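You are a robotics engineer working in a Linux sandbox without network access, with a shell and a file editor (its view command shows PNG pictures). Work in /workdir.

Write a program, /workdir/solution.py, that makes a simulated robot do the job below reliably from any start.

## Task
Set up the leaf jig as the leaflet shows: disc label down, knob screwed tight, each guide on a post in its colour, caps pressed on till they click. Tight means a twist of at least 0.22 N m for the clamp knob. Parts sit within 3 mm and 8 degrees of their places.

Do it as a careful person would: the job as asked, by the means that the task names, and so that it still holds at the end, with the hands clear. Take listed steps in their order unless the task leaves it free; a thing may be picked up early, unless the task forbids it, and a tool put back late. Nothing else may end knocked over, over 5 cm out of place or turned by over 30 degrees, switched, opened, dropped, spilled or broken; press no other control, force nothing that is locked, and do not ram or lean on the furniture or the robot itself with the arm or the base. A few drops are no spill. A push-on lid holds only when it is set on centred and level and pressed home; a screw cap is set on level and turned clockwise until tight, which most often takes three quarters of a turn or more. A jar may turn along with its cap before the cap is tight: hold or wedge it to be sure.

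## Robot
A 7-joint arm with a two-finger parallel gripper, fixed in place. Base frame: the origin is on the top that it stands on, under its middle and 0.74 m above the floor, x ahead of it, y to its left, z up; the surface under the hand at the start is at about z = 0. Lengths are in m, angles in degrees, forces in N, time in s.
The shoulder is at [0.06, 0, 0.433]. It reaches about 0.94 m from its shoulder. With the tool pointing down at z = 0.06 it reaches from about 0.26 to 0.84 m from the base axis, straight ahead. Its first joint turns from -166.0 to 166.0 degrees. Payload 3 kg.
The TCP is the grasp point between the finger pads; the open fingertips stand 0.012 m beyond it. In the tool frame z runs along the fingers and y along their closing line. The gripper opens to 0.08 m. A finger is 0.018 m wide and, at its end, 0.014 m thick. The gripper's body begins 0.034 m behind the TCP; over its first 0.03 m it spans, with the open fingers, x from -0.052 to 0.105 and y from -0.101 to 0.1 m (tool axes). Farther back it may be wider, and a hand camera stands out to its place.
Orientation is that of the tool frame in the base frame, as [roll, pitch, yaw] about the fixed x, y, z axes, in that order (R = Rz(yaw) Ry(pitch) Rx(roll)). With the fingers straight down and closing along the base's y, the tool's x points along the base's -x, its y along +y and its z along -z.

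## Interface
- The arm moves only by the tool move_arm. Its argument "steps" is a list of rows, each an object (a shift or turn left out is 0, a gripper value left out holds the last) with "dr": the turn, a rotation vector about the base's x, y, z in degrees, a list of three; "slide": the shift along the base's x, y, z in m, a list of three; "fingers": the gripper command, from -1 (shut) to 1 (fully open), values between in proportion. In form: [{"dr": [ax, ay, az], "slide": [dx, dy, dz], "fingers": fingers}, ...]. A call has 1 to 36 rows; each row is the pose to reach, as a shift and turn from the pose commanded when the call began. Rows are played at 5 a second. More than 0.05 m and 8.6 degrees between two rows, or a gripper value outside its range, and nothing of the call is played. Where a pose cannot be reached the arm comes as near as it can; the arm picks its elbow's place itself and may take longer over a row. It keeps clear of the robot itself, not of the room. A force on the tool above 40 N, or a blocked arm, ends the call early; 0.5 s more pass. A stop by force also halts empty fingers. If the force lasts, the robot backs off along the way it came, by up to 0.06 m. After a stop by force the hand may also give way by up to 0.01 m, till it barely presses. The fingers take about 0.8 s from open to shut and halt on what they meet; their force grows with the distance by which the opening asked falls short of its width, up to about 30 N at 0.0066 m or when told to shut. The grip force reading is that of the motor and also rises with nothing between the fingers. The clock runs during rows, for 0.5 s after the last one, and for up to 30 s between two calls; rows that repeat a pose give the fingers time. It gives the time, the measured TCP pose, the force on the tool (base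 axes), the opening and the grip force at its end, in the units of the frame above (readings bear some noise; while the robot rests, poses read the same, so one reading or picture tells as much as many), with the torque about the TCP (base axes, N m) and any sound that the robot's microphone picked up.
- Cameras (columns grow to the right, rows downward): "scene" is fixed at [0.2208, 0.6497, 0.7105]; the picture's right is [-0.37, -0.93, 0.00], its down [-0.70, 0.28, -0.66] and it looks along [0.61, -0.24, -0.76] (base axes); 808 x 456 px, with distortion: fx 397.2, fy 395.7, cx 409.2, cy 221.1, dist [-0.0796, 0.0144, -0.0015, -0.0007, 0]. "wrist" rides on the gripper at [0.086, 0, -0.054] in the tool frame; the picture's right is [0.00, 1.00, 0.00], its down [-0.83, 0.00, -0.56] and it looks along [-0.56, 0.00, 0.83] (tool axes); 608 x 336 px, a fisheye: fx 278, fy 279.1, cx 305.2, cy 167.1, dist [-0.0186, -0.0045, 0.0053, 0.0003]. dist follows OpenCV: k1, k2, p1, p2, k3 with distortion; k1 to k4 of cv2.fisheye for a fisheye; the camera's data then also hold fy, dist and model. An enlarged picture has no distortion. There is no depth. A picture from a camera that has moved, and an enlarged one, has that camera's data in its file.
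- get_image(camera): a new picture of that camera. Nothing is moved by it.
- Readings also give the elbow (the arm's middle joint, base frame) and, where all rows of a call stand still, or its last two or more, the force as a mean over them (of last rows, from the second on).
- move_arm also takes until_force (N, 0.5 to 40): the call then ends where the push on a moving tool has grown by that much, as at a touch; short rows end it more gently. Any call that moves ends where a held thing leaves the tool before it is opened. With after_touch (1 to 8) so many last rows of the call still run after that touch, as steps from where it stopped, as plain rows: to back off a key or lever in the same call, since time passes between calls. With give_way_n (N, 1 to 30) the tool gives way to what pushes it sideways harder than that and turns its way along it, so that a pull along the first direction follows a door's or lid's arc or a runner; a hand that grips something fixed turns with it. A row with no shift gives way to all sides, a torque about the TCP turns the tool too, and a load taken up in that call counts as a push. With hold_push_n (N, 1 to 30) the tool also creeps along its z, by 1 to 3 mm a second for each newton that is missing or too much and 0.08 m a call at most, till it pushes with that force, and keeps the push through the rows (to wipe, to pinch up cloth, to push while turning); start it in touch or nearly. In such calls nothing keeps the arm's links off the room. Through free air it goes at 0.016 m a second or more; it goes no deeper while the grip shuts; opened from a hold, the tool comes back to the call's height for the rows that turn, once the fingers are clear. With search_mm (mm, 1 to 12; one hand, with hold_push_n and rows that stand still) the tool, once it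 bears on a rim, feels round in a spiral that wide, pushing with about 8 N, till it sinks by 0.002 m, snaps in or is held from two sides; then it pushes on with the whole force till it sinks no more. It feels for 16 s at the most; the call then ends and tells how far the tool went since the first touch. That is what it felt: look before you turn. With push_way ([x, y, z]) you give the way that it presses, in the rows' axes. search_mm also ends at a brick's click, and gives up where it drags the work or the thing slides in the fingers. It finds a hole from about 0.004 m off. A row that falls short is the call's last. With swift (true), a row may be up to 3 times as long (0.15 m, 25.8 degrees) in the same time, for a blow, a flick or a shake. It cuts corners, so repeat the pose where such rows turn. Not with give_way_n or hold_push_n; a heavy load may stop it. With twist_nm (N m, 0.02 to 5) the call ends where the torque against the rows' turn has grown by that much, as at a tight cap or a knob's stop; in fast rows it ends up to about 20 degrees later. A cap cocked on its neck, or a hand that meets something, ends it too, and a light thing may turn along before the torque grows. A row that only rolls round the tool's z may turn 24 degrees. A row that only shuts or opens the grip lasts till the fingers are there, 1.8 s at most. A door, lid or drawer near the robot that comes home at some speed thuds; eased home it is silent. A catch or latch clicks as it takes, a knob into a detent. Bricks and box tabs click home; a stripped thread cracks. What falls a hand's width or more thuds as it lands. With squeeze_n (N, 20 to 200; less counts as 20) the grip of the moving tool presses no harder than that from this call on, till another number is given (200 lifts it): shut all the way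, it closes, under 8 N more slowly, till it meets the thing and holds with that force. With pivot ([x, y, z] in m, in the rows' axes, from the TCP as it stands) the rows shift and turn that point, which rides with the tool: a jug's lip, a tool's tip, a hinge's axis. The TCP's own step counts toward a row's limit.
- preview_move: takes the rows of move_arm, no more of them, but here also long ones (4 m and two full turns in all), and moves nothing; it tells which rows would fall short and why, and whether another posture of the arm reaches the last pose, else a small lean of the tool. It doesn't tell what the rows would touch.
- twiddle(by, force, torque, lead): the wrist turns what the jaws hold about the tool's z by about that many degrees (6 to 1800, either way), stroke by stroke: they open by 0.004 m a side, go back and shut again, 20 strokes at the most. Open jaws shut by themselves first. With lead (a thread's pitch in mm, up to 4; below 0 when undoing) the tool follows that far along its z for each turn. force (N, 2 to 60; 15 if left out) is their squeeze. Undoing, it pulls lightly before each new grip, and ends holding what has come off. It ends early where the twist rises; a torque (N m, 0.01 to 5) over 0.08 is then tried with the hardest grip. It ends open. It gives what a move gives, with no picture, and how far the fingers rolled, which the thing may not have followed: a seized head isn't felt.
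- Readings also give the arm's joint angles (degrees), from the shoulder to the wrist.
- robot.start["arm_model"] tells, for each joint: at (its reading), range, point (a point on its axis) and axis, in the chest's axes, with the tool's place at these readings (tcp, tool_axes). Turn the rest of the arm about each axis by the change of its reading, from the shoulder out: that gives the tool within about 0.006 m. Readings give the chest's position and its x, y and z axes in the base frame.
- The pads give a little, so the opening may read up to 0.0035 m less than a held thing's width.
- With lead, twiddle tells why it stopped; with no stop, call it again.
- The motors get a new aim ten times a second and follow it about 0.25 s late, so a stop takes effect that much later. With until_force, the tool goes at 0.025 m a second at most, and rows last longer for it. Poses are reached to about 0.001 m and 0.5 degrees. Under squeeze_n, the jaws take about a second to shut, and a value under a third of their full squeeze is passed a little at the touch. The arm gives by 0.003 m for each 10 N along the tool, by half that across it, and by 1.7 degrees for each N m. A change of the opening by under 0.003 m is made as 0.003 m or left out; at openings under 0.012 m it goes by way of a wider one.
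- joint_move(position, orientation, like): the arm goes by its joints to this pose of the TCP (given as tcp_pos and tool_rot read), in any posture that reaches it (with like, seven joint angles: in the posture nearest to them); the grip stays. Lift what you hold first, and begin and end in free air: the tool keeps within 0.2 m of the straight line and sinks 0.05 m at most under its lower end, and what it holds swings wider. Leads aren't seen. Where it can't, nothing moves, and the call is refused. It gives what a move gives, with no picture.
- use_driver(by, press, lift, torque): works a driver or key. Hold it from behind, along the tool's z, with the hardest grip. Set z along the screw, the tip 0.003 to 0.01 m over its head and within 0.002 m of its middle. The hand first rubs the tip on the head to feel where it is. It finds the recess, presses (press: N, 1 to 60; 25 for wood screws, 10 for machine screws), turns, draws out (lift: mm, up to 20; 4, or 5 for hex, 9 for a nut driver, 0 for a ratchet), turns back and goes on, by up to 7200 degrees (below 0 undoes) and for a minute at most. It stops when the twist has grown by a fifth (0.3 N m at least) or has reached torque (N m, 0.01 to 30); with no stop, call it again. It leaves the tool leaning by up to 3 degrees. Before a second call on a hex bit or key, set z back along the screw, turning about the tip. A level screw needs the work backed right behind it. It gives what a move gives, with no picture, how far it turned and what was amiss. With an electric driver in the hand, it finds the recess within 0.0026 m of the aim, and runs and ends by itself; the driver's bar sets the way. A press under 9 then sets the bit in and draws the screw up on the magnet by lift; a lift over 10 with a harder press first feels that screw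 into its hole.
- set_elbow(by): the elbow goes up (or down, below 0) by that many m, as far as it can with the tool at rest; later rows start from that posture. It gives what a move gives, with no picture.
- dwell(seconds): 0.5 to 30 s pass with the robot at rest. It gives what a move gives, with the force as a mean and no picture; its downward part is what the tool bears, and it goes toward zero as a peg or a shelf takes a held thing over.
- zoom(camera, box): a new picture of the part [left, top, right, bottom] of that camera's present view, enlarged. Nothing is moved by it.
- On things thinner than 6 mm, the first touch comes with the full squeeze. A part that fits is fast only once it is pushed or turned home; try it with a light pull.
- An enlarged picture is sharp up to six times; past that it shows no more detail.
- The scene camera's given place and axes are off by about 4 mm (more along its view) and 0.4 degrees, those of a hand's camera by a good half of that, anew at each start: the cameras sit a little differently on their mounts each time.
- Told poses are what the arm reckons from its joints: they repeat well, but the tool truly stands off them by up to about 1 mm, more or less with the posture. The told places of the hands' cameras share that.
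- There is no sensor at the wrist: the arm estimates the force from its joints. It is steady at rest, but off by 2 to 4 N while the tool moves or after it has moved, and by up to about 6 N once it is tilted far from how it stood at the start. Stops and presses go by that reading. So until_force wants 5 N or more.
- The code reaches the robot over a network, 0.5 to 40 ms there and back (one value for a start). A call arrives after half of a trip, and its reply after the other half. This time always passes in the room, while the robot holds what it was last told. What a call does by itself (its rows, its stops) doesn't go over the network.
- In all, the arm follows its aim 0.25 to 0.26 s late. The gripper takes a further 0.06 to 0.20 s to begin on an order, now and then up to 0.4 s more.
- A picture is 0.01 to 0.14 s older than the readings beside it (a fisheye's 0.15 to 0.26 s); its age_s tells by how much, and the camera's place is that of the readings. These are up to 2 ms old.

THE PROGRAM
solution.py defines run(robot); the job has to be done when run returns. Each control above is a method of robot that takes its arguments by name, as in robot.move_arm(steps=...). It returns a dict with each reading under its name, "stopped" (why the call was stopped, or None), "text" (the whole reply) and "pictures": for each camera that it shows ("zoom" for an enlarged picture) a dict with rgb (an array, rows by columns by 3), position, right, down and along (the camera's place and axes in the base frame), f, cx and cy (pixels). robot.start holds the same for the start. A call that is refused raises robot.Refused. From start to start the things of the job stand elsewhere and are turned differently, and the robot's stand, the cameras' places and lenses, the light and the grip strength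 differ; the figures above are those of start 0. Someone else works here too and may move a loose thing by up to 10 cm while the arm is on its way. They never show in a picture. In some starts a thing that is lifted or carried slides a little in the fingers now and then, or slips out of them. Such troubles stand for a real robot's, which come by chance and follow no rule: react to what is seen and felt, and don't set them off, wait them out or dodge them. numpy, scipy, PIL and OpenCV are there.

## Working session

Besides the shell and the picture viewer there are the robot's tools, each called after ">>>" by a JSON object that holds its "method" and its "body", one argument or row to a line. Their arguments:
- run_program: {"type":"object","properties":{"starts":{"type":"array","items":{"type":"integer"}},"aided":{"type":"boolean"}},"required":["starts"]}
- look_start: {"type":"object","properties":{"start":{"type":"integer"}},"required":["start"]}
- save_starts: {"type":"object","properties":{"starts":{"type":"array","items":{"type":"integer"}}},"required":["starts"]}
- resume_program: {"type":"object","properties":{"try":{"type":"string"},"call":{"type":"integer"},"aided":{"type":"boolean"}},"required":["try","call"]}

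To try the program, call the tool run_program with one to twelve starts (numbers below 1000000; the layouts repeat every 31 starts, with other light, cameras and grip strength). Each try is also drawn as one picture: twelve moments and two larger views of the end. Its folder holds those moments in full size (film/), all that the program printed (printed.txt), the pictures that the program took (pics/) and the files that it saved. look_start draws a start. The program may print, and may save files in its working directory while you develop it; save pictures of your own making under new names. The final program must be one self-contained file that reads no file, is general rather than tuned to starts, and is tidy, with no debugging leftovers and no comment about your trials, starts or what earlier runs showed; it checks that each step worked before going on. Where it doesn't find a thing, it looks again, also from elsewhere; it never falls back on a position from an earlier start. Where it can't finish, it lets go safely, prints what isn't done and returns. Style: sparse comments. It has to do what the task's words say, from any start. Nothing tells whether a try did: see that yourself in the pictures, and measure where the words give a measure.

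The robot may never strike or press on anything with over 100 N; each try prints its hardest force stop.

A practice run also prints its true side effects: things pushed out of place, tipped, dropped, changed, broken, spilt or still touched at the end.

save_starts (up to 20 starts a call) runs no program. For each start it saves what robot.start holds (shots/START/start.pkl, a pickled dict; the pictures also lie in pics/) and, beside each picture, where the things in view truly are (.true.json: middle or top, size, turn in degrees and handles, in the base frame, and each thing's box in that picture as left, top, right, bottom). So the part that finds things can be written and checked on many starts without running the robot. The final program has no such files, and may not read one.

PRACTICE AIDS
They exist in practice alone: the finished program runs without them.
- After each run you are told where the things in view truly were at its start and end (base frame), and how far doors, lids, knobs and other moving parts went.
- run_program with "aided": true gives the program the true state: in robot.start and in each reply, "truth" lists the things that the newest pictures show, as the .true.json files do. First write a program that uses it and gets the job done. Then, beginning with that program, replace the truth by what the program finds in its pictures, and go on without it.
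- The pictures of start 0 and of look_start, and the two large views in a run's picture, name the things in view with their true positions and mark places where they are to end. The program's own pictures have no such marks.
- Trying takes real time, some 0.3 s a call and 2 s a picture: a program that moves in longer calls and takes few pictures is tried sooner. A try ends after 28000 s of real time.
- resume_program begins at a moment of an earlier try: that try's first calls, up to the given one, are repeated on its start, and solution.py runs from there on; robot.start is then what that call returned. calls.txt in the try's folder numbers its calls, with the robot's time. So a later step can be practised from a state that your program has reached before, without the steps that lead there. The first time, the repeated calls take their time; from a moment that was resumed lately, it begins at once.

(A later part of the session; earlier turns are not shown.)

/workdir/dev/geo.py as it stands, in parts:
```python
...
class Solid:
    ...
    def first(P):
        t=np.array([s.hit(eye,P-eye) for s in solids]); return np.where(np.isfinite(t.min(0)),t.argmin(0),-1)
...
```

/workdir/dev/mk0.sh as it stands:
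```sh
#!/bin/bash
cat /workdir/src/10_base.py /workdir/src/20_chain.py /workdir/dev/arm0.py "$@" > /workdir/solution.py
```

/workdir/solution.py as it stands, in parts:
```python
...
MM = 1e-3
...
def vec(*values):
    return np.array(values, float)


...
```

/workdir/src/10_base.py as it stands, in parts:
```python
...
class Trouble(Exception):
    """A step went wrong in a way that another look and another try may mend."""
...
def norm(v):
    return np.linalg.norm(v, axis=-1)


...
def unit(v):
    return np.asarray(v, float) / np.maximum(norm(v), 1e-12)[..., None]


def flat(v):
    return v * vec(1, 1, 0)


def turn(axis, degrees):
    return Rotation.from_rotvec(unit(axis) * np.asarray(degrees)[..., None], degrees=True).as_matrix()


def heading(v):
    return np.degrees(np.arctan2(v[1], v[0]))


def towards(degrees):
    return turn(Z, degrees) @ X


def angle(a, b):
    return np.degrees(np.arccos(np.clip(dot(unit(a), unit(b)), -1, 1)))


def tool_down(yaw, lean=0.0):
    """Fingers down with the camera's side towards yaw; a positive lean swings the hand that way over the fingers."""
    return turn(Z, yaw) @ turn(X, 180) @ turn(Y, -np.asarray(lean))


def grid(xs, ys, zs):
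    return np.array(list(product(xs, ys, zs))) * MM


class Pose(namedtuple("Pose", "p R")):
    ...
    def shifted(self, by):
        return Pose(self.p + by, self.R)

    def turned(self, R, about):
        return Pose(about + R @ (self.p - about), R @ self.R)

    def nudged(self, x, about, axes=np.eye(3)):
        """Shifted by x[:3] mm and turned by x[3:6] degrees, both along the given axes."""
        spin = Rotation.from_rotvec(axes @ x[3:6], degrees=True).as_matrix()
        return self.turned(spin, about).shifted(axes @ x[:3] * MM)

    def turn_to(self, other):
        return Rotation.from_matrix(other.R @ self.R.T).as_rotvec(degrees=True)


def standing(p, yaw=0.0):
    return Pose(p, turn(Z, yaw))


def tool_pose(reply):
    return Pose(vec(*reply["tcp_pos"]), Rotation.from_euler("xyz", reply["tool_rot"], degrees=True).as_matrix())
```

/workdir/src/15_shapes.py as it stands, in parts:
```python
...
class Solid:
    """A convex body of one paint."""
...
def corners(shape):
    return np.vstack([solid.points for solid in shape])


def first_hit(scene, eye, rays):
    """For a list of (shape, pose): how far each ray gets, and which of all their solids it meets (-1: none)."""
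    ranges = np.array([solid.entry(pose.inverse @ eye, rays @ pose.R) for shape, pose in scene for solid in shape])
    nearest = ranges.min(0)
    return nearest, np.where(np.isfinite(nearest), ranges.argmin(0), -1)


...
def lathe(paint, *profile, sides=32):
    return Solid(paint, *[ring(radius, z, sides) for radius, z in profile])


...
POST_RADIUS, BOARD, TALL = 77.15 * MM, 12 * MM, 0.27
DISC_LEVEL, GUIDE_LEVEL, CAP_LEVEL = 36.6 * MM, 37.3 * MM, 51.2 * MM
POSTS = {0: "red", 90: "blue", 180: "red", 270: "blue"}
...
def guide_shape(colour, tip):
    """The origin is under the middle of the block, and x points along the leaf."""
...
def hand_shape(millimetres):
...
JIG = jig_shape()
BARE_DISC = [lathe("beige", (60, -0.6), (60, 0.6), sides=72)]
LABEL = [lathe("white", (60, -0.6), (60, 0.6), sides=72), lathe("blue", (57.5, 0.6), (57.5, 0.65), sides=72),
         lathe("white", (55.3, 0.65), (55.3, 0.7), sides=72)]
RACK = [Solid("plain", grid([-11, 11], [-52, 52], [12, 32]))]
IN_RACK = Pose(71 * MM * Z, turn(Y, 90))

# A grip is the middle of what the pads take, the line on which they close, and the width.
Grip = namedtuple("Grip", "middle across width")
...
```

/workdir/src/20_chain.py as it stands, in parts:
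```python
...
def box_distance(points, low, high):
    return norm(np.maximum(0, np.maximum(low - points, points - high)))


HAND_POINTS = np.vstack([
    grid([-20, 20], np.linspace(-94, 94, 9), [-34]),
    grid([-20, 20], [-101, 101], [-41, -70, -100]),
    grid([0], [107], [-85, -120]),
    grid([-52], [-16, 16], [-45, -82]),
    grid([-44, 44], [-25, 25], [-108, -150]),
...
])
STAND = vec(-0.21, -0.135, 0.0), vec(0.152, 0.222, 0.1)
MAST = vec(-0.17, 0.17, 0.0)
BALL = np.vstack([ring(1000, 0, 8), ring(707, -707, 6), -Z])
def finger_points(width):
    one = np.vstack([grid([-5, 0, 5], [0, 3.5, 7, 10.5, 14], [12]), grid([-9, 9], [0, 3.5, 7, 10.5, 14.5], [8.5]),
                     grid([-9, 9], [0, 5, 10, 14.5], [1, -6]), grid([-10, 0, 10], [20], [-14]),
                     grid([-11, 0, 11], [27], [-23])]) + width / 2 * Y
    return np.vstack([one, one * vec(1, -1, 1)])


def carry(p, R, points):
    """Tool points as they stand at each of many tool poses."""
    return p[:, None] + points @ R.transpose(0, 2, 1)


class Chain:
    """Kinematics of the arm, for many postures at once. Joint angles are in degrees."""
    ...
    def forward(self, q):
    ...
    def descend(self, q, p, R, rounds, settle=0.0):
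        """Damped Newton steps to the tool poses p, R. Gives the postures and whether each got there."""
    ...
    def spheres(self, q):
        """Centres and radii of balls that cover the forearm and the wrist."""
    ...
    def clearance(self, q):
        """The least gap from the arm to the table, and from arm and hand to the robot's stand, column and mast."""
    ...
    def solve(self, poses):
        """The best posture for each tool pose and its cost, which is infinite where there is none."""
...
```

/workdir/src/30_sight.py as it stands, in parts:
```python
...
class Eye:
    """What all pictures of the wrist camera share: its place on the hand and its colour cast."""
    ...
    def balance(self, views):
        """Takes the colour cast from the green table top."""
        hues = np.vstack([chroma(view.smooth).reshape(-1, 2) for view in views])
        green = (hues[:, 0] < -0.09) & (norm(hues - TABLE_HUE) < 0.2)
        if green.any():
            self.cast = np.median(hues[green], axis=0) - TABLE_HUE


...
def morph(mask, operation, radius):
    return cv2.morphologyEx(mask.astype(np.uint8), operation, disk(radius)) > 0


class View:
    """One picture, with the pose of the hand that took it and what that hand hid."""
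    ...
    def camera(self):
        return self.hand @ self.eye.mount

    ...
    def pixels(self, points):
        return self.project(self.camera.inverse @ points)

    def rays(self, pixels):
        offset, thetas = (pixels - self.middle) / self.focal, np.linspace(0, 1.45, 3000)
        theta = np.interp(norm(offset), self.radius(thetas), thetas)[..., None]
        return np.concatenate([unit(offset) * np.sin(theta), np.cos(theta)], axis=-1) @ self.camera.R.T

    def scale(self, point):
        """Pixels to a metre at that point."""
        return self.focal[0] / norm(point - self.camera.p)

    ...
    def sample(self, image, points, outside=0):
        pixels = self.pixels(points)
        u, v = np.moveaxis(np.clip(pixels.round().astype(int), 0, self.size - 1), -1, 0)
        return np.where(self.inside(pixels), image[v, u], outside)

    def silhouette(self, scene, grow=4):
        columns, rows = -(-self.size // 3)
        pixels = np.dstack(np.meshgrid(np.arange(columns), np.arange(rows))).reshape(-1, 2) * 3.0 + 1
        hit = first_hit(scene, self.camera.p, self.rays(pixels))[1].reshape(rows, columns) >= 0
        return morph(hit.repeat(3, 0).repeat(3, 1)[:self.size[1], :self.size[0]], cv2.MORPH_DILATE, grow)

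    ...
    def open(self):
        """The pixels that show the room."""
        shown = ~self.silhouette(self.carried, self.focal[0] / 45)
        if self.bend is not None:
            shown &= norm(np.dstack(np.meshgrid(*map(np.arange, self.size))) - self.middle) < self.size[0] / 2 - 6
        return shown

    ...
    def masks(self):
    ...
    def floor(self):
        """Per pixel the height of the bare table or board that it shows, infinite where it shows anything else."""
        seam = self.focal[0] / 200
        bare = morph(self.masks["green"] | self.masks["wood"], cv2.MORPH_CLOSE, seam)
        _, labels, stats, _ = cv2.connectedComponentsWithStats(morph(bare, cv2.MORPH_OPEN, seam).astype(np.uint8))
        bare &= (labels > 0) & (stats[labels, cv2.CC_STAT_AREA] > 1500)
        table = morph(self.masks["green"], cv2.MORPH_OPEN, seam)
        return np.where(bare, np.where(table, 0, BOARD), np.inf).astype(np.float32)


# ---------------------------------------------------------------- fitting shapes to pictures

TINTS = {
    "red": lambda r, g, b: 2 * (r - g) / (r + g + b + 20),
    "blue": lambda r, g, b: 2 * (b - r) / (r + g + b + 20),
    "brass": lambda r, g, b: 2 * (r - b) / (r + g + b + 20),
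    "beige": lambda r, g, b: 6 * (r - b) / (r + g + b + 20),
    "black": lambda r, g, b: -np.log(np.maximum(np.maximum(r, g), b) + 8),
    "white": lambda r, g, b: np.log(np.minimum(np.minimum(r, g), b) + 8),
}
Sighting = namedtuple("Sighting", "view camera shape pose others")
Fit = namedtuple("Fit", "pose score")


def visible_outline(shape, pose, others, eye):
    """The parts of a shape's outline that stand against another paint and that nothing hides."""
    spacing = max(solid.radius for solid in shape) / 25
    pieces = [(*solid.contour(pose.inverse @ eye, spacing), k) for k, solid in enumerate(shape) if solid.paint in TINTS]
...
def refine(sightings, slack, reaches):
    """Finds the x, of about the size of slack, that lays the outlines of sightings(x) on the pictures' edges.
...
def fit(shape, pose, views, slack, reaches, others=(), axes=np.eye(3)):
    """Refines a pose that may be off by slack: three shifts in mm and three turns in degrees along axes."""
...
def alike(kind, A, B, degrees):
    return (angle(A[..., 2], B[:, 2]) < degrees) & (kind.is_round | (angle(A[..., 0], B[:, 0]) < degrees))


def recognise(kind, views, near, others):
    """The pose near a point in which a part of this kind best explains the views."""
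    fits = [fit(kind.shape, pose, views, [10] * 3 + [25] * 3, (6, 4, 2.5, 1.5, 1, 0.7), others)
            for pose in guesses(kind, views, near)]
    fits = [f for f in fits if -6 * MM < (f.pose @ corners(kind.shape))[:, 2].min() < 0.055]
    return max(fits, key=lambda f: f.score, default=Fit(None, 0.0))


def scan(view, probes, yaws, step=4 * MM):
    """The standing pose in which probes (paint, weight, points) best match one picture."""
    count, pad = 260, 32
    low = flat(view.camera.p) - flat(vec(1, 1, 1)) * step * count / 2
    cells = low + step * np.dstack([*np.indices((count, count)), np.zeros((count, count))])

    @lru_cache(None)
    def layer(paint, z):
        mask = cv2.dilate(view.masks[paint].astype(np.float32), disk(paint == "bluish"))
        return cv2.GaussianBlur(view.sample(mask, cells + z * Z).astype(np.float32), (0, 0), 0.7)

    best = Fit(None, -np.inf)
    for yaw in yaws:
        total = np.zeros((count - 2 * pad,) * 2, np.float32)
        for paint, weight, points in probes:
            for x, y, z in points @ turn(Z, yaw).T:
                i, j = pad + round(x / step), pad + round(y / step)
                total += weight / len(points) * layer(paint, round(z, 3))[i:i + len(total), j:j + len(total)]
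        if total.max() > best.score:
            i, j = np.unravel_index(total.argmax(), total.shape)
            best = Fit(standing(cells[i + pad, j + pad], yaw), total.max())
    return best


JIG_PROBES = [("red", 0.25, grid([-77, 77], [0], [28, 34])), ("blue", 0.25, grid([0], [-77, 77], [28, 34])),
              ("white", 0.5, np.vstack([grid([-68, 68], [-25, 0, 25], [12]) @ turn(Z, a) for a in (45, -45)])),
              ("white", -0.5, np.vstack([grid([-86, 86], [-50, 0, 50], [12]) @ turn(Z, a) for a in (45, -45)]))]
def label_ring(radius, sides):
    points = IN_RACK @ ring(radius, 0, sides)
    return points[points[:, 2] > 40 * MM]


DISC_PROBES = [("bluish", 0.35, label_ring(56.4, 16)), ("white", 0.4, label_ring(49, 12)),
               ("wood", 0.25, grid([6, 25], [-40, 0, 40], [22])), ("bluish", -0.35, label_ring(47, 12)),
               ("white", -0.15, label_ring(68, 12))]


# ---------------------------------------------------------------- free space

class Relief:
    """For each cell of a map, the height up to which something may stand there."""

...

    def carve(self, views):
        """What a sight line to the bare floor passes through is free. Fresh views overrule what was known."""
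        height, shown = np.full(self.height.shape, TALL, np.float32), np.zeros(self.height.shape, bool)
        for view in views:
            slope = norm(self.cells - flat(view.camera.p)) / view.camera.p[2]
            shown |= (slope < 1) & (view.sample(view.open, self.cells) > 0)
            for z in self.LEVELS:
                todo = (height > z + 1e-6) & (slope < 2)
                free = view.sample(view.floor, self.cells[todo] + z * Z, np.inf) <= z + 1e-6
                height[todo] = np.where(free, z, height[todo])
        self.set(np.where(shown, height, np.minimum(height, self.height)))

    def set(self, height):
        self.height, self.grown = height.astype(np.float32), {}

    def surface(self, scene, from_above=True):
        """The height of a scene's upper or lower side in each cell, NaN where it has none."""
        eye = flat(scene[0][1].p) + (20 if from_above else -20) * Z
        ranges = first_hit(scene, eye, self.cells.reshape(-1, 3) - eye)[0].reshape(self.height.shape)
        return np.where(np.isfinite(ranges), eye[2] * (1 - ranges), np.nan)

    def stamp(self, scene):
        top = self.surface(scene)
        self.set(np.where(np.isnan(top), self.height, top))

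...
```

View /tmp/m0.png

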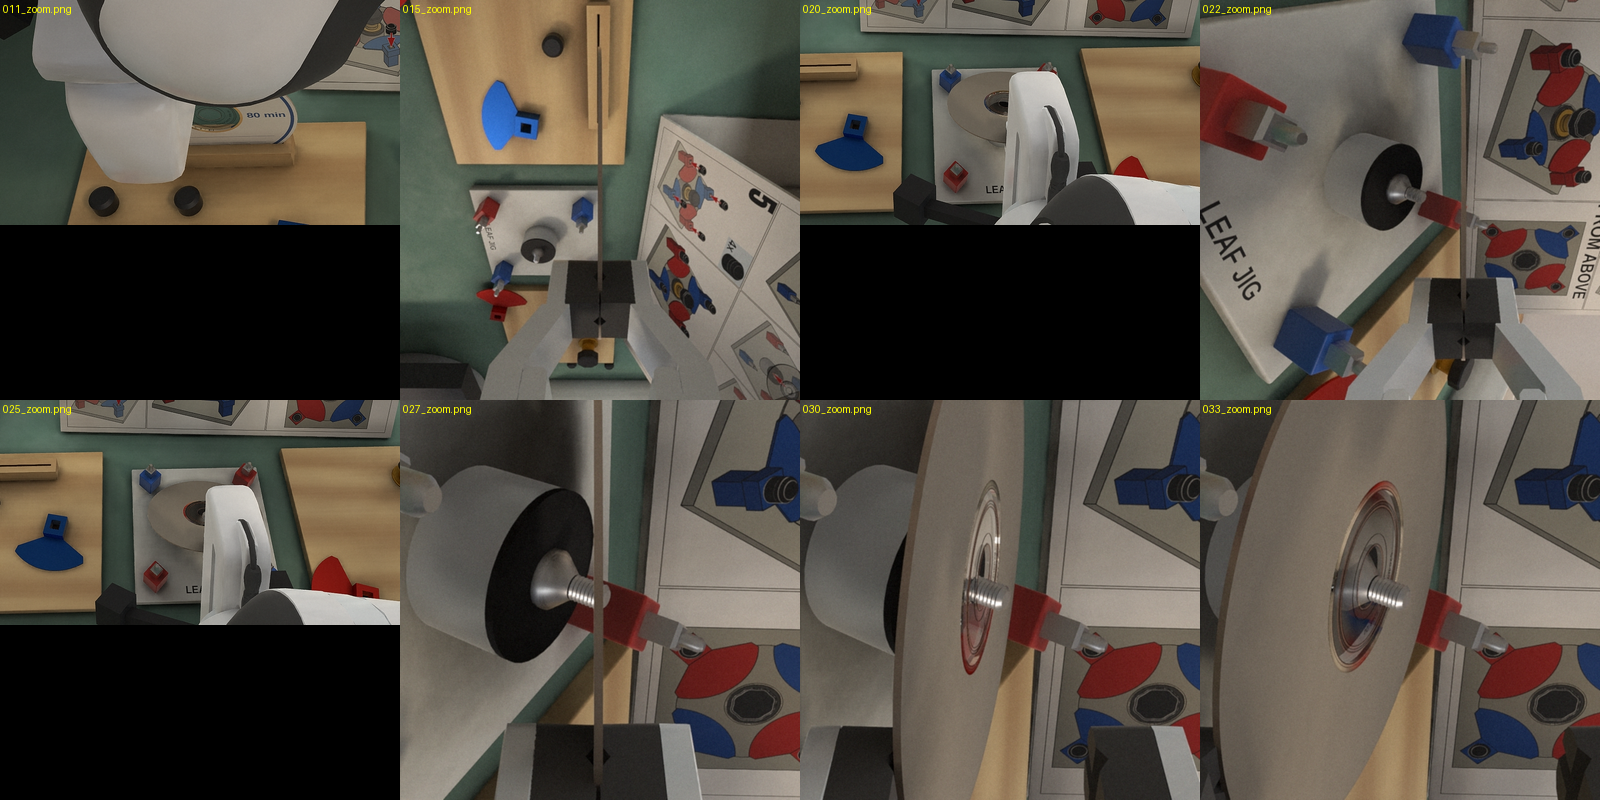

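```bash
cd /workdir/src; python3 - <<'E'
import re
s=open('15_shapes.py').read()
s=s[:s.index("# A grip is the middle")]
s=s.replace('''IN_RACK = Pose(71 * MM * Z, turn(Y, 90))
''','''IN_RACK = Pose(71 * MM * Z, turn(Y, 90))
LEAFLET = [Solid("white", grid([-96.5, 96.5], [-210, 210], [0]), grid([0], [-210, 210], [265]))]
''')
s+='''# A grip is the middle of what the pads take, the line on which they close, and the width. A kind's depths are how far
# the grasp point may stand off that middle, and its entry is how far above its seat it first meets the jig.
Grip = namedtuple("Grip", "middle across width")
Kind = namedtuple("Kind", "name shape paints area is_round grips depths entry")
Seat = namedtuple("Seat", "name kind pose")


def round_grips(height, width):
    return [Grip(height * MM * Z, towards(bearing), width * MM) for bearing in range(0, 360, 10)]


def guide_kind(colour, tip):
    grips = [Grip(6.5 * MM * Z, across, 21.8 * MM) for across in (Y, -Y, X, -X)]
    return Kind(f"{colour} guide", guide_shape(colour, tip), [colour], 2000, False, grips, (7.8, 8.6, 6), 21.5 * MM)


GUIDES = {"red": guide_kind("red", 51.6), "blue": guide_kind("blue", 44.9)}
CAP = Kind("cap", [lathe("black", (8.5, 0), (9, 0.5), (9, 12), (6.5, 14.5))], ["black"], 300, True,
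           round_grips(7.25, 18) + [Grip(7.25 * MM * Z, way * Z, 14.5 * MM) for way in (1, -1)], (7, 8.2, 5.5), 8 * MM)
KNOB = Kind("knob", [lathe("brass", (17, 0), (17, 3)), lathe("brass", (10.5, 3), (10.5, 19.6)),
                     lathe("black", (17.95, 19.6), (17.95, 33), sides=8)], ["black", "brass"], 1150, True,
            round_grips(26.3, 35), (2.5, 5, 7.5), 14.5 * MM)
DISC = Kind("disc", BARE_DISC, [], 11300, True, [], (), 15 * MM)
LOOSE_KINDS = [KNOB, *GUIDES.values(), CAP]


def post_seat(kind, bearing, level):
    return Seat(f"{kind.name} on {POSTS[bearing]} post {bearing // 180 + 1}", kind,
                standing(POST_RADIUS * towards(bearing) + level * Z, bearing + 180))


DISC_SEAT = Seat("disc label down on the hub", DISC, standing(DISC_LEVEL * Z))
KNOB_SEAT = Seat("knob screwed tight", KNOB, standing(GUIDE_LEVEL * Z))
GUIDE_SEATS = [post_seat(GUIDES[colour], bearing, GUIDE_LEVEL) for bearing, colour in POSTS.items()]
CAP_SEATS = [post_seat(CAP, bearing, CAP_LEVEL) for bearing in POSTS]
'''
open('15_shapes.py','w').write(s)

s=open('20_chain.py').read()
s=s.replace("grid([-20, 20], np.linspace(-94, 94, 9), [-34]),","grid([-20, 0, 20], np.linspace(-94, 94, 11), [-34]),")
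s=s.replace("STAND = vec(-0.21, -0.135, 0.0), vec(0.152, 0.222, 0.1)","STAND = vec(-0.21, -0.135, 0.0), vec(0.152, 0.222, 0.1)")
open('20_chain.py','w').write(s)

s=open('30_sight.py').read()
s=s.replace('''def scan(view, probes, yaws, step=4 * MM):
    """The standing pose in which probes (paint, weight, points) best match one picture."""
    count, pad = 260, 32
''','''def scan(view, probes, yaws, step=4 * MM):
    """The standing pose in which probes (paint, weight, points) best match one picture."""
    pad = int(max(norm(flat(points)).max() for _, _, points in probes) / step) + 2
    count = round(0.9 / step) + 2 * pad
''')
s=s.replace('''               ("white", -0.15, label_ring(68, 12))]
''','''               ("white", -0.15, label_ring(68, 12))]
LEAFLET_PROBES = [("white", 0.5, np.vstack([grid([92], np.linspace(-195, 195, 14), [12]),
                                            grid([75], [-195, 195], [60]), grid([53], [-195, 195], [120])])),
                  ("green", 0.25, grid([112], np.linspace(-195, 195, 14), [0])),
                  ("white", -0.25, grid([112], np.linspace(-195, 195, 14), [0])),
                  ("green", 0.25, grid([90], [-226, 226], [0])), ("white", -0.25, grid([90], [-226, 226], [0]))]
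''')
s=s.replace('''    def carve(self, views):
        """What a sight line to the bare floor passes through is free. Fresh views overrule what was known."""
        height, shown = np.full(self.height.shape, TALL, np.float32), np.zeros(self.height.shape, bool)
        for view in views:
            slope = norm(self.cells - flat(view.camera.p)) / view.camera.p[2]
            shown |= (slope < 1) & (view.sample(view.open, self.cells) > 0)
            for z in self.LEVELS:
                todo = (height > z + 1e-6) & (slope < 2)
                free = view.sample(view.floor, self.cells[todo] + z * Z, np.inf) <= z + 1e-6
                height[todo] = np.where(free, z, height[todo])
        self.set(np.where(shown, height, np.minimum(height, self.height)))
''','''    def carve(self, view):
        """What a sight line to the bare floor passes through is free."""
        height, near = self.height.copy(), self.distance(view.camera.p) < 2 * view.camera.p[2]
        for z in self.LEVELS[self.LEVELS < view.camera.p[2]]:
            todo = near & (height > z + 1e-6)
            free = view.sample(view.floor, self.cells[todo] + z * Z, np.inf) <= z + 1e-6
            height[todo] = np.where(free, z, height[todo])
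        self.set(height)

    def distance(self, point):
        return norm(self.cells - flat(point))
''')
s=s.replace('''    def surface(self, scene, from_above=True):
        """The height of a scene's upper or lower side in each cell, NaN where it has none."""
        eye = flat(scene[0][1].p) + (20 if from_above else -20) * Z
        ranges = first_hit(scene, eye, self.cells.reshape(-1, 3) - eye)[0].reshape(self.height.shape)
        return np.where(np.isfinite(ranges), eye[2] * (1 - ranges), np.nan)
''','''    def surface(self, scene):
        """The height of a scene's upper side in each cell, NaN where it has none."""
        top, eye = np.full(self.height.shape, np.nan), flat(scene[0][1].p) + 20 * Z
        near = self.distance(eye) < max(norm(flat(pose @ corners(shape) - eye)).max() for shape, pose in scene)
        ranges = first_hit(scene, eye, self.cells[near] - eye)[0]
        top[near] = np.where(np.isfinite(ranges), eye[2] * (1 - ranges), np.nan)
        return top
''')
s=s.replace('''        return np.where(bare, np.where(table, 0, BOARD), np.inf).astype(np.float32)
''','''        return np.where(bare, np.where(table, 0, BOARD), np.inf).astype(np.float32)

    def blobs(self, kind, fixed):
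        """Where blobs of a kind's paints lie that the fixed things don't explain, and how much each looks the part."""
        mask = np.any([self.masks[paint] for paint in kind.paints], axis=0)
        alike_fixed = [([solid for solid in shape if solid.paint in kind.paints], pose) for shape, pose in fixed]
        mask = morph(morph(mask, cv2.MORPH_OPEN, 1), cv2.MORPH_CLOSE, 1) & ~self.silhouette(alike_fixed, 3)
        ground = np.isfinite(self.floor) | self.silhouette(fixed, 0)
        count, labels, stats, middles = cv2.connectedComponentsWithStats(mask.astype(np.uint8))
        for k in np.flatnonzero(stats[1:, cv2.CC_STAT_AREA] > 20) + 1:
            ray = self.rays(middles[k])
            if ray[2] > -0.45:
                continue
            place = self.camera.p + ray * (0.017 - self.camera.p[2]) / ray[2]
            area = stats[k, cv2.CC_STAT_AREA] / (self.scale(place) * MM) ** 2
            around = morph(labels == k, cv2.MORPH_DILATE, 6) & ~morph(labels == k, cv2.MORPH_DILATE, 3)
            likeness = np.exp(-2 * np.log(area / kind.area) ** 2) * ground[around].mean() ** 1.5
            if likeness > 0.04:
                yield place, likeness * -ray[2]
''')
open('30_sight.py','w').write(s)
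E
cat > 40_arm.py <<'E'


# ---------------------------------------------------------------- the arm

Held = namedtuple("Held", "kind pose width")


class Arm:
    """Moves and pictures, with track kept of the commanded pose and of the part in the hand."""

    def __init__(self, robot):
        self.robot, self.eye, self.held = robot, Eye(robot.start), None
        self.note(robot.start)

    def note(self, reply, goal=None):
        """Takes in a reply and tells whether the tool got to the goal."""
        self.reply, self.pose, self.width = reply, tool_pose(reply), reply["width"]
        self.joints = vec(*reply["joint angles"])
        arrived = (goal is not None and not reply["stopped"] and norm(goal.p - self.pose.p) < 1.5 * MM
                   and norm(goal.turn_to(self.pose)) < 1.5)
        self.aim = goal if arrived else self.pose
        return arrived

    def line(self, goal, step=0.03, **options):
        shift, spin = goal.p - self.aim.p, self.aim.turn_to(goal)
        count = int(min(35, max(norm(shift) / step, norm(spin) / 6) + 1))
        shares = [*np.arange(1, count + 1) / count, 1]
        rows = [{"slide": (shift * share).tolist(), "dr": (spin * share).tolist()} for share in shares]
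        return self.note(self.robot.move_arm(steps=rows, **options), goal)

    def expect(self, goal):
        if self.reply["stopped"] or norm(goal.p - self.pose.p) > 5 * MM or norm(goal.turn_to(self.pose)) > 4:
            raise Trouble(f"the arm didn't get there ({self.reply['stopped'] or 'it fell short'})")

    def go(self, goal, step=0.03):
        if norm(goal.p - self.aim.p) > 0.1 * MM or norm(goal.turn_to(self.aim)) > 0.1:
            self.line(goal, step)
            self.expect(goal)

    def feel(self, goal):
        """Goes slowly, and stops at a touch."""
        return self.line(goal, 4 * MM, until_force=7)

    def rise(self, by, step=0.015):
        self.go(self.aim.shifted(by * Z), step)

    def jump(self, goal, posture):
        orientation = Rotation.from_matrix(goal.R).as_euler("xyz", degrees=True)
        self.note(self.robot.joint_move(position=goal.p.tolist(), orientation=orientation.tolist(),
                                        like=posture.tolist()), goal)
        self.expect(goal)

    def reaches(self, goal):
        rows = [{"slide": (goal.p - self.aim.p).tolist(), "dr": self.aim.turn_to(goal).tolist()}]
        return not self.robot.preview_move(steps=rows).get("would fall short")

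    def fingers(self, *widths):
        rows = [{"fingers": float(np.clip(width / 0.04 - 1, -1, 1))} for width in widths]
        self.note(self.robot.move_arm(steps=rows), self.aim)

    def press(self, force, **options):
        """Pushes straight down, and tells whether something clicked."""
        self.note(self.robot.move_arm(steps=[{}] * 3, hold_push_n=force, push_way=[0, 0, -1], **options))
        return self.clicked

    @property
    def clicked(self):
        return any(sound in str(self.reply.get("heard")) for sound in ("snap", "click"))

    @property
    def load(self):
        return norm(vec(*self.reply["ft_force"]))

    @property
    def carried(self):
        hand = [(hand_shape(round(self.width / MM)), self.pose)]
        return hand + [(self.held.kind.shape, self.pose @ self.held.pose)] if self.held else hand

    @property
    def outline(self):
        """Points on the hand and on what it holds, in the tool's frame."""
        load = [self.held.pose @ corners(self.held.kind.shape)[::3]] if self.held else []
        return np.vstack([HAND_POINTS, finger_points(self.width), *load])

    def rest(self):
        self.note(self.robot.dwell(seconds=0.5), self.aim)

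    def wide(self):
        self.rest()
        return View(self.robot.get_image(camera="wrist")["pictures"]["wrist"], self.eye, self.pose, self.carried)

    def zoom(self, point, half):
        lens = View(self.robot.start["pictures"]["wrist"], self.eye, self.pose, [])
        reach = int(min(half * lens.scale(point), lens.size[1] / 2 - 1))
        middle = np.clip(lens.pixels(point), reach, lens.size - reach).astype(int)
        self.rest()
        reply = self.robot.zoom(camera="wrist", box=[*(middle - reach).tolist(), *(middle + reach).tolist()])
        return View(reply["pictures"]["zoom"], self.eye, self.pose, self.carried)
E
cat > 50_room.py <<'E'


# ---------------------------------------------------------------- the room

def poses_of(poses):
    return np.array([pose.p for pose in poses]), np.array([pose.R for pose in poses])


class Room:
    """What is known of the table, and the ways in which the arm gets about over it and looks at it."""

    LEVELS = (0.1, 0.13, 0.17, 0.22, 0.28, 0.34, 0.42)

    def __init__(self, arm, chain):
        self.arm, self.chain, self.random = arm, chain, np.random.default_rng(0)
        self.carved, self.relief = (Relief(vec(0.35, 0.3, 0), 0.75, 5 * MM) for _ in range(2))
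        self.table = self.jig = self.rack = self.leaflet = None
        self.seated, self.doubts, self.leads = [], [], {kind.name: [] for kind in LOOSE_KINDS}

    @property
    def fixed(self):
        return [(JIG, self.jig)] + [(seat.kind.shape, self.jig @ seat.pose) for seat in self.seated]

    def known_scenes(self):
        scenes = [self.fixed] if self.jig else []
        scenes += [[(LEAFLET, self.leaflet)]] if self.leaflet else []
        return scenes + ([[(LABEL, self.rack @ IN_RACK), (RACK, self.rack)]] if self.rack else [])

    def redraw(self):
        """Beyond the table's edges there is air near the robot, and farther out there may be a wall."""
        height = np.where(self.table, self.carved.height, np.where(self.carved.distance(0 * X) < 0.66, 0, 1))
        self.relief.set(np.where(box_distance(self.relief.cells, *STAND) == 0, STAND[1][2], height))
        for scene in self.known_scenes():
            self.relief.stamp(scene)

    def headroom(self, points, p, R, margin):
        return self.relief.gap(carry(p, R, points), margin).min(1)

    def arm_headroom(self, postures):
        centres, radii = self.chain.spheres(postures)
        return self.relief.gap(centres[:, :, None] + radii[:, None, None] * BALL, 0.02).min((1, 2))

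    def postures(self, poses):
        """A posture for each tool pose, and a cost that also counts the room and the way there."""
        postures, cost = self.chain.solve(poses)
        gap = self.arm_headroom(postures)
        cost += np.abs(postures - self.arm.joints).mean(1) / 150 + np.maximum(0, 1 - gap / 0.03)
        return postures, np.where(gap > 0.005, cost, np.inf)

    def travel(self, goal, posture):
        """Straight up, across by the joints at the lowest clear level, and straight down."""
        arm, routes = self.arm, []
        for level in self.LEVELS:
            ends = [end.shifted(max(0, level - end.p[2]) * Z) for end in (arm.aim, goal)]
            postures, reached = self.chain.descend(np.array([arm.joints, posture]), *poses_of(ends), 12)
            path = np.linspace(*postures, 49)
            p, R = self.chain.forward(path)[:2]
            gap = min(self.headroom(arm.outline, p, R, 0.02).min(), self.arm_headroom(path).min(),
                      carry(p, R, arm.outline)[..., 2].min() - 0.045, self.chain.clearance(path).min() + 0.01)
            routes.append((min(gap, 0.02) if reached.all() else -np.inf, ends, path))
            if routes[-1][0] >= 0.02:
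                break
        gap, ends, path = max(routes, key=lambda route: route[0])
        if gap < 0:
            raise Trouble("there is no clear way")
        arm.go(ends[0])
        legs = int(min(4, 1 + np.abs(path[-1] - path[0]).max() // 80))
        for via in path[48 // legs:-1:48 // legs]:
            arm.jump(Pose(*(part[0] for part in self.chain.forward(via)[:2])), via)
        arm.jump(ends[1], path[-1])
        arm.go(goal)

    def visit(self, point, count, distances=(0.25, 0.33, 0.42), facing=None):
        """Takes the camera to viewpoints round a point, one from above and the rest from different sides."""
        mount, offset = self.arm.eye.mount, self.random.uniform(0, 30)
        leans = (-34, 0) if facing is None else (0, 18)
        options = np.array(list(product(np.arange(12) * 30 + offset, leans, distances)))
        R = tool_down(options[:, 0], options[:, 1])
        ways = -R @ mount.R[:, 2]
        p = point + ways * options[:, 2:] - R @ mount.p
        clear = (self.headroom(self.arm.outline, p, R, 0.03) > 0.03) & (p[:, 2] > 0.15)
        if facing is not None:
            clear &= ways @ facing > 0.35
        if not clear.any():
            raise Trouble("there is no room to look")
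        poses, ways = [Pose(*pair) for pair in zip(p[clear], R[clear])], ways[clear]
        postures, cost = self.postures(poses)
        sight = point + ways[:, None] * np.linspace(0.035, 0.2, 24)[:, None]
        cost += 4 * options[clear, 2] + (self.relief.gap(sight, 0) < 0).sum(1)
        for k in range(count):
            best = (cost + 3 * (ways[:, 2] < 0.95) * (k == 0)).argmin()
            if np.isinf(cost[best]):
                raise Trouble("there is no room to look")
            self.travel(poses[best], postures[best])
            yield
            cost += 5 * np.maximum(0, 1 - angle(ways, ways[best]) / 65) ** 2

    def survey(self):
        """Pictures of the whole table, taken from above all that may stand on it."""
        arm, views, level = self.arm, [], 0.34
        arm.go(arm.aim.shifted(max(0, level - arm.aim.p[2]) * Z))
        bearings = np.arange(-30, 101, 26) + (0 if self.table is None else self.random.uniform(-10, 10))
        for side in (-1, 1):
            poses = [Pose(flat(self.chain.shoulder) + 0.43 * towards(bearing) + level * Z,
                          tool_down(bearing + 105 * side, -12)) for bearing in bearings[::-side]]
            for pose, posture, cost in zip(poses, *self.chain.solve(poses)):
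                if np.isfinite(cost):
                    self.travel(pose, posture)
                    views.append(arm.wide())
        arm.eye.balance(views)
        self.carved.set(np.full(self.carved.height.shape, TALL))
        for view in views:
            self.carved.carve(view)
        green = np.argwhere(morph(self.carved.height == 0, cv2.MORPH_OPEN, 4))[:, ::-1].astype(np.int32)
        if len(green) < 100:
            raise Trouble("the table wasn't seen")
        self.table = cv2.fillConvexPoly(np.zeros(self.carved.height.shape, np.uint8), cv2.convexHull(green), 1) > 0
        self.redraw()
        return views

    def on_table(self, point):
        return self.table.flat[self.relief.distance(point).argmin()]

    def gather_leads(self, view):
        for kind in LOOSE_KINDS:
            self.leads[kind.name] = [(place, likeness) for place, likeness in self.leads[kind.name]
                                     if np.isinf(view.sample(view.floor, place, np.inf))]
            self.leads[kind.name] += [lead for lead in view.blobs(kind, self.fixed) if self.on_table(lead[0])]

    def glance(self):
        view = self.arm.wide()
        self.carved.carve(view)
        self.gather_leads(view)
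        self.redraw()
        return view

    def forget(self, point, radius):
        """Gives up what was known of the free space near a point, for new views to carve it."""
        near = self.carved.distance(point) < radius
        self.carved.set(np.where(near, np.maximum(self.carved.height, 0.055), self.carved.height))

    def best_lead(self, kind):
        """The likeliest place of a loose part of that kind, or None."""
        if not self.leads[kind.name]:
            return None
        places, likeness = (np.array(column) for column in zip(*self.leads[kind.name]))
        votes = np.minimum((norm(places[:, None] - places) < 0.018) @ likeness, 2) + likeness
        for name, place in self.doubts:
            votes[(name == kind.name) & (norm(flat(places - place)) < 0.025)] *= 0.15
        return places[votes.argmax()] if votes.max() > 0.08 else None

    def drop_leads(self, point):
        for name, leads in self.leads.items():
            self.leads[name] = [lead for lead in leads if norm(flat(lead[0] - point)) > 0.035]

    def find_leaflet(self, views):
        guess = max((scan(view, LEAFLET_PROBES, range(0, 360, 4), 8 * MM) for view in views), key=lambda f: f.score)
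        front = guess.pose @ (0.09 * X)
        near = sorted(views, key=lambda view: angle(view.camera.R[:, 2], front - view.camera.p))[:4]
        found = fit(LEAFLET, guess.pose, near, [15, 15, 0.1, 0.01, 0.01, 5], (16, 10, 6, 3))
        self.leaflet = found.pose if guess.score > 0.7 else None
        self.redraw()

    def hunches(self, views, probes, yaws):
        """Up to three places on the table that match the probes, with the view that showed each."""
        found = []
        for guess, view in sorted(((scan(view, probes, yaws), view) for view in views), key=lambda g: -g[0].score):
            if self.on_table(guess.pose.p) and all(norm(guess.pose.p - pose.p) > 0.04 for pose, _ in found):
                found.append((guess.pose, view))
        return found[:3]

    def find_jig(self, views):
        """Finds the jig, and by it the camera's true place on the hand."""
        eye = self.arm.eye
        for pose, _ in self.hunches(views, JIG_PROBES, range(0, 180, 6)):
            middle, mount = pose.p + 0.025 * Z, eye.mount
            close = [self.arm.zoom(middle, 0.12) for _ in self.visit(middle, 6)]
            pose = fit(JIG, pose, close, [10, 10, 0.1, 0.01, 0.01, 10], (10, 6, 4, 2)).pose

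            def sightings(x):
                return [Sighting(view, view.hand @ mount.nudged(x, mount.p), JIG, pose.nudged(x[6:], pose.p),
                                 view.carried) for view in close]

            x, scores = refine(sightings, [2, 2, 2, 0.3, 0.3, 0.3, 5, 5, 0.3, 0.01, 0.01, 3], (5, 3, 2, 1, 0.7))
            if scores.mean() > 0.5:
                eye.mount, self.jig = mount.nudged(x, mount.p), standing(flat(pose.nudged(x[6:], pose.p).p), 0)
                self.jig = Pose(self.jig.p, pose.nudged(x[6:], pose.p).R)
                return self.redraw()
        raise Trouble("the jig wasn't found")

    def follow_jig(self, views):
        """Lays the jig on new views, and gives how far it turns out to have moved."""
        def refit(pose):
            return fit(JIG, pose, views, [5, 5, 0.01, 0.01, 0.01, 4], (7, 4, 2, 1, 0.7), self.fixed[1:])

        found = refit(self.jig)
        if found.score < 0.5:
            yaw = heading(self.jig.R[:, 0])
            found = refit(scan(self.arm.wide(), JIG_PROBES, yaw + np.arange(-88, 90, 4)).pose)
        if found.score < 0.5:
            raise Trouble("the jig is out of sight")
        moved = norm(found.pose @ (POST_RADIUS * X) - self.jig @ (POST_RADIUS * X))
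        self.jig = found.pose
        self.redraw()
        return moved

    def fit_rack(self, pose, views):
        found = fit(LABEL, pose @ IN_RACK, views, [6, 8, 1.5, 0.01, 2, 8], (10, 6, 3, 2, 1), [(RACK, pose)], pose.R)
        return Fit(found.pose @ IN_RACK.inverse, found.score)

    def find_disc(self, views):
        """Finds the disc in its rack, with x out of the label."""
        for pose, view in self.hunches(views, DISC_PROBES, range(0, 360, 8)):
            if (view.camera.p - pose.p) @ pose.R[:, 0] < 0:
                pose = pose.turned(turn(Z, 180), pose.p)
            middle = pose @ IN_RACK.p
            close = [self.arm.zoom(middle, 0.09) for _ in self.visit(middle, 3, facing=pose.R[:, 0]) if self.glance()]
            found = self.fit_rack(pose, close)
            if found.score > 0.5:
                self.rack = found.pose
                return self.redraw()
        raise Trouble("the disc wasn't found in its rack")

    def free_spots(self, near):
        """Places on the bare table with room all round, the best first."""
        room = ndimage.distance_transform_edt(self.table & (self.relief.height == 0)) * self.relief.step
        cost = (np.maximum(0, 0.11 - room) * 12 + self.relief.distance(near)
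                + 3 * np.abs(self.relief.distance(self.chain.shoulder) - 0.5))
        cost, spots = np.where(room > 0.05, cost, np.inf), []
        while len(spots) < 4 and np.isfinite(cost.min()):
            spots.append(self.relief.cells.reshape(-1, 3)[cost.argmin()])
            cost[self.relief.distance(spots[-1]) < 0.06] = np.inf
        return spots
E
cat > 60_grasp.py <<'E'


# ---------------------------------------------------------------- grasps

Grasp = namedtuple("Grasp", "pose way width opening in_hand cost")
LEANS = np.arange(-45, 28, 4)
HOVER = 45 * MM


def slant(in_hand):
    """The angle between a held part's axis and the fingers."""
    return angle(in_hand.R[:, 2], -Z)


def landing_tilts(in_hand):
    """How far from upright a held part is at each lean that the hand can take on the table."""
    return angle(tool_down(0, LEANS) @ in_hand.R[:, 2], Z)


def fits_seat(in_hand):
    return slant(in_hand) < 8


def grasp_frames(kind, pose):
    """For each grip and lean: the tool's axes if the pads lay flat on the part, its true axes, and the way in."""
    for grip in kind.grips:
        across = pose.R @ grip.across
        roll = 90 - angle(across, Z)
        if abs(roll) > 42:
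            continue
        down = unit(across * across[2] - Z)
        upright = np.column_stack([np.cross(across, down), across, down])
        axis = -pose.R[:, 2] @ upright
        for ease in [0] + [np.clip(roll, -12, 12)] * int(abs(roll) > 6):
            eased = upright @ turn(X, ease)
            for lean in [np.degrees(np.arctan2(-axis[0], axis[2])), *np.arange(-45, 31, 7.5)]:
                if abs(lean) < 50:
                    yield grip, upright @ turn(Y, -lean), eased @ turn(Y, -lean), eased[:, 2], abs(ease), abs(lean)


def surroundings(kind, pose, views, room):
    """A fine map of what stands round a part, without the part itself."""
    local = Relief(pose.p, 0.06, MM)
    for view in views:
        local.carve(view)
    own = morph(np.isfinite(local.surface([(kind.shape, pose)])), cv2.MORPH_DILATE, 2.5)
    floor = 0 if (pose @ corners(kind.shape))[:, 2].min() < BOARD / 2 else BOARD
    coarse = -room.relief.gap(local.cells, 0)
    height = np.where(local.height < TALL, local.height, coarse)
    local.set(np.where(own, np.minimum(height, floor), height))
    for scene in room.known_scenes():
        local.stamp(scene)
    return local


def crowding(points, local, room, margins):
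    """A cost for each set of points by the widest (side, top) margin that it keeps, infinite if it keeps none."""
    cost, inside = np.zeros(len(points)), local.holds(points)
    for (side, top), price in zip(margins, (np.inf, 1.0, 0.3)):
        gap = np.where(inside, local.gap(points, side * MM), room.relief.gap(points, side * MM))
        cost[gap.min(1) < top * MM] += price
    return cost


def plan_grasps(kind, pose, views, room):
    """The clear grasps on a part, with a cost mostly for the regrasps that each would leave."""
    if kind.is_round and angle(pose.R[:, 2], Z) % 178 > 2:
        level = unit(np.cross(Z, pose.R[:, 2]))
        pose = Pose(pose.p, np.column_stack([level, np.cross(pose.R[:, 2], level), pose.R[:, 2]]))
    local, grasps = surroundings(kind, pose, views, room), []
    variants = np.array(list(product(kind.depths, (0, -3.5, 3.5), (7, 4, 2.5)))) * MM
    offsets = variants[:, 1:2] * X - variants[:, :1] * Z
    habit = np.array([sum(c) for c in product((0, 0.1, 0.2), (0, 0.7, 0.7), (0, 0.3, 0.9))])
    for grip, flush, R, way, ease, lean in grasp_frames(kind, pose):
        middle, openings = pose @ grip.middle, grip.width + 2 * variants[:, 2]
        p = middle + offsets @ R.T
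        shut, hand = (p[:, None] + points @ R.T for points in (finger_points(grip.width + MM), HAND_POINTS))
        tips = shut + np.sign(finger_points(MM)[:, 1:2]) * R[:, 1] * variants[:, None, 2:]
        cost = (habit + ease / 12 + (lean / 45) ** 2 + crowding(shut, local, room, [(0, 0.5)])
                + crowding(np.hstack([tips, tips - 0.015 * way]), local, room, [(1, 0.8), (3, 1.2), (5, 1.5)])
                + crowding(np.hstack([hand, hand - HOVER * way]), local, room, [(8, 3), (15, 6), (25, 10)]))
        if not kind.is_round:
            on_part = pose.inverse @ (middle + (np.hstack([shut, hand]) - middle) @ R @ flush.T)
            cost[((on_part[..., 0] > 10.4 * MM) & (on_part[..., 2] < 2.2 * MM)).any(1)] = np.inf
        k = cost.argmin()
        if np.isfinite(cost[k]):
            in_hand = Pose(middle + flush @ offsets[k], flush).inverse @ pose
            regrasps = np.interp(landing_tilts(in_hand).min(), (0, 15, 30, 55, 105, 125, 180),
                                 (1, 1.03, 1.3, 2, 2.05, 2.6, 3))
            cost[k] += slant(in_hand) / 8 if fits_seat(in_hand) else 5 * regrasps
            grasps.append(Grasp(Pose(p[k], R), way, grip.width, openings[k], in_hand, cost[k]))
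    return grasps
E
cat > 70_job.py <<'E'


# ---------------------------------------------------------------- the job

class Job:
    def __init__(self, robot):
        self.robot, self.arm, self.chain = robot, Arm(robot), Chain(robot.start)
        self.room = Room(self.arm, self.chain)
        self.failed_grasps = []

    def open_seats(self, seats):
        return [seat for seat in seats if all(seat is not filled for filled in self.room.seated)]

    def persist(self, step, done, tries):
        """Repeats a step until it has done its part."""
        for _ in range(tries):
            if done():
                return
            try:
                step()
            except (Trouble, self.robot.Refused) as trouble:
                print(f"Trying again: {trouble}")
                self.back_off()
        if not done():
            raise Trouble("too many tries failed")

    def back_off(self):
        arm = self.arm
        arm.rest()
        if arm.held and abs(arm.width - arm.held.width) > 6 * MM:
            arm.held = None
        if arm.pose.p[2] < 0.11:
            arm.line(arm.aim.shifted((0.12 - arm.pose.p[2]) * Z), 0.01)

    def get_bearings(self):
        room = self.room
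        views = room.survey()
        room.find_leaflet(views)
        if room.jig is None:
            room.find_jig(views)
        for view in views:
            room.gather_leads(view)
        return views

    # ------------------------------------------------------------ taking parts

    def find(self, kind):
        """A loose part of this kind, with the close views that show it."""
        room, arm = self.room, self.arm
        for _ in range(6):
            lead = room.best_lead(kind)
            if lead is None:
                break
            views = []
            for _ in room.visit(lead, 3):
                if not views:
                    room.forget(lead, 0.1)
                    room.drop_leads(lead)
                room.glance()
                views.append(arm.zoom(lead, 0.06))
            found = recognise(kind, views, lead, room.fixed)
            taken = [room.jig @ seat.pose.p for seat in room.seated if seat.kind is kind]
            if found.score > 0.7 and all(norm(found.pose.p - place) > 5 * MM for place in taken):
                return found.pose, views
            room.doubts.append((kind.name, lead))
        self.get_bearings()
        raise Trouble(f"no {kind.name} was found")

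    def seat_poses(self, seat, in_hand):
        """The tool poses in which a part so held would be on its seat."""
        yaws = range(0, 360, 20) if seat.kind.is_round else [0]
        return [seat.pose @ standing(0 * Z, yaw) @ in_hand.inverse for yaw in yaws]

    def choose_grasp(self, kind, pose, views):
        room, grasps = self.room, []
        for grasp in plan_grasps(kind, pose, views, room):
            repeats = sum(norm(grasp.pose.p - old.p) < 0.015 and norm(grasp.pose.turn_to(old)) < 25
                          for old in self.failed_grasps)
            grasps.append(grasp._replace(cost=grasp.cost + 2 * repeats))
        grasps.sort(key=lambda grasp: grasp.cost)
        best = (np.inf, None, None)
        while grasps and grasps[0].cost + 1 < best[0]:
            batch, grasps = grasps[:40], grasps[40:]
            postures, cost = room.postures([grasp.pose for grasp in batch])
            hovers = [grasp.pose.shifted(-HOVER * grasp.way) for grasp in batch]
            postures, reached = self.chain.descend(postures, *poses_of(hovers), 10)
            cost = np.where(reached & (self.chain.clearance(postures) > 0.01), cost, np.inf) + [g.cost for g in batch]
            best = min(best, (cost.min(), batch[cost.argmin()], postures[cost.argmin()]), key=lambda item: item[0])
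        if best[1] is None:
            room.doubts.append((kind.name, pose.p))
            raise Trouble(f"there is no clear grasp on the {kind.name}")
        return best[1:]

    def close_on(self, kind, grasp):
        """Goes in by touch from the hover, and shuts the fingers if nothing was in the way."""
        arm = self.arm
        self.failed_grasps.append(grasp.pose)
        if not arm.reaches(grasp.pose):
            raise Trouble(f"the {kind.name} is out of reach that way")
        arm.go(grasp.pose.shifted(-HOVER * grasp.way))
        if not arm.feel(grasp.pose) and (norm(arm.pose.p - grasp.pose.p) > 2 * MM or arm.load > 12):
            raise Trouble(f"the fingers met something on the way to the {kind.name}")
        arm.fingers(0, 0)
        if abs(arm.width - grasp.width + MM) > 3 * MM or arm.load > 25:
            arm.fingers(grasp.opening)
            raise Trouble(f"the fingers didn't close on the {kind.name}")
        arm.held = Held(kind, grasp.in_hand, arm.width)
        self.failed_grasps.pop()

    def pick(self, kind):
        arm, room = self.arm, self.room
        pose, views = self.find(kind)
        grasp, posture = self.choose_grasp(kind, pose, views)
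        arm.fingers(grasp.opening)
        room.travel(grasp.pose.shifted(-HOVER * grasp.way), posture)
        view = arm.zoom(pose @ corners(kind.shape).mean(0), 0.05)
        now = fit(kind.shape, pose, [view], [2, 2, 0.2, 0.5, 0.5, 2], (3, 2, 1, 0.7), room.fixed)
        if now.score < 0.5 or norm(now.pose.p - pose.p) > 3 * MM:
            room.drop_leads(pose.p)
            room.glance()
            raise Trouble(f"the {kind.name} is no longer where it was")
        self.close_on(kind, grasp._replace(pose=grasp.pose.shifted(now.pose.p - pose.p)))
        room.drop_leads(pose.p)
        arm.go(arm.aim.shifted(-HOVER * grasp.way), 0.01)
        self.check_hold(arm.zoom(arm.pose.p, 0.05))

    def check_hold(self, view):
        """Measures how the part lies in the fingers, and gives how far it has slid."""
        arm = self.arm
        kind, before, _ = arm.held
        if abs(arm.width - arm.held.width) > 6 * MM:
            raise Trouble(f"the {kind.name} slipped out")
        view.carried = view.carried[:1]
        found = fit(kind.shape, arm.pose @ before, [view], [2, 0.4, 2, 1, 4, 1 + 9 * kind.is_round],
                    (5, 3, 2, 1, 0.7), axes=arm.pose.R)
        if found.score > 0.5:
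            arm.held = arm.held._replace(pose=arm.pose.inverse @ found.pose)
        view.carried = arm.carried
        return norm(arm.held.pose.p - before.p)

    def let_go(self):
        arm = self.arm
        arm.fingers(*(arm.width + vec(4, 8, 14) * MM))
        arm.held = None

    def set_down(self):
        """Puts the held part on a free patch of the table, as near upright as the hand can lean."""
        arm, room = self.arm, self.room
        kind = arm.held.kind
        for spot in room.free_spots((arm.pose.p + room.jig.p) / 2):
            order = np.argsort(landing_tilts(arm.held.pose) + np.abs(LEANS) / 8)
            R = np.array([tool_down(yaw, lean) for lean in LEANS[order] for yaw in range(0, 360, 30)])
            solid = np.vstack([arm.held.pose @ corners(kind.shape), finger_points(arm.width)])
            p = spot - (solid @ R[:, 2].T).min(0)[:, None] * Z
            clear = np.flatnonzero(room.headroom(HAND_POINTS, p, R, 0.02) > 4 * MM)[:24]
            if len(clear) == 0:
                continue
            poses = [Pose(p[k], R[k]) for k in clear]
            postures, cost = room.postures(poses)
            best = (cost + clear // 12).argmin()
            if np.isinf(cost[best]):
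                continue
            room.travel(poses[best].shifted(0.07 * Z), postures[best])
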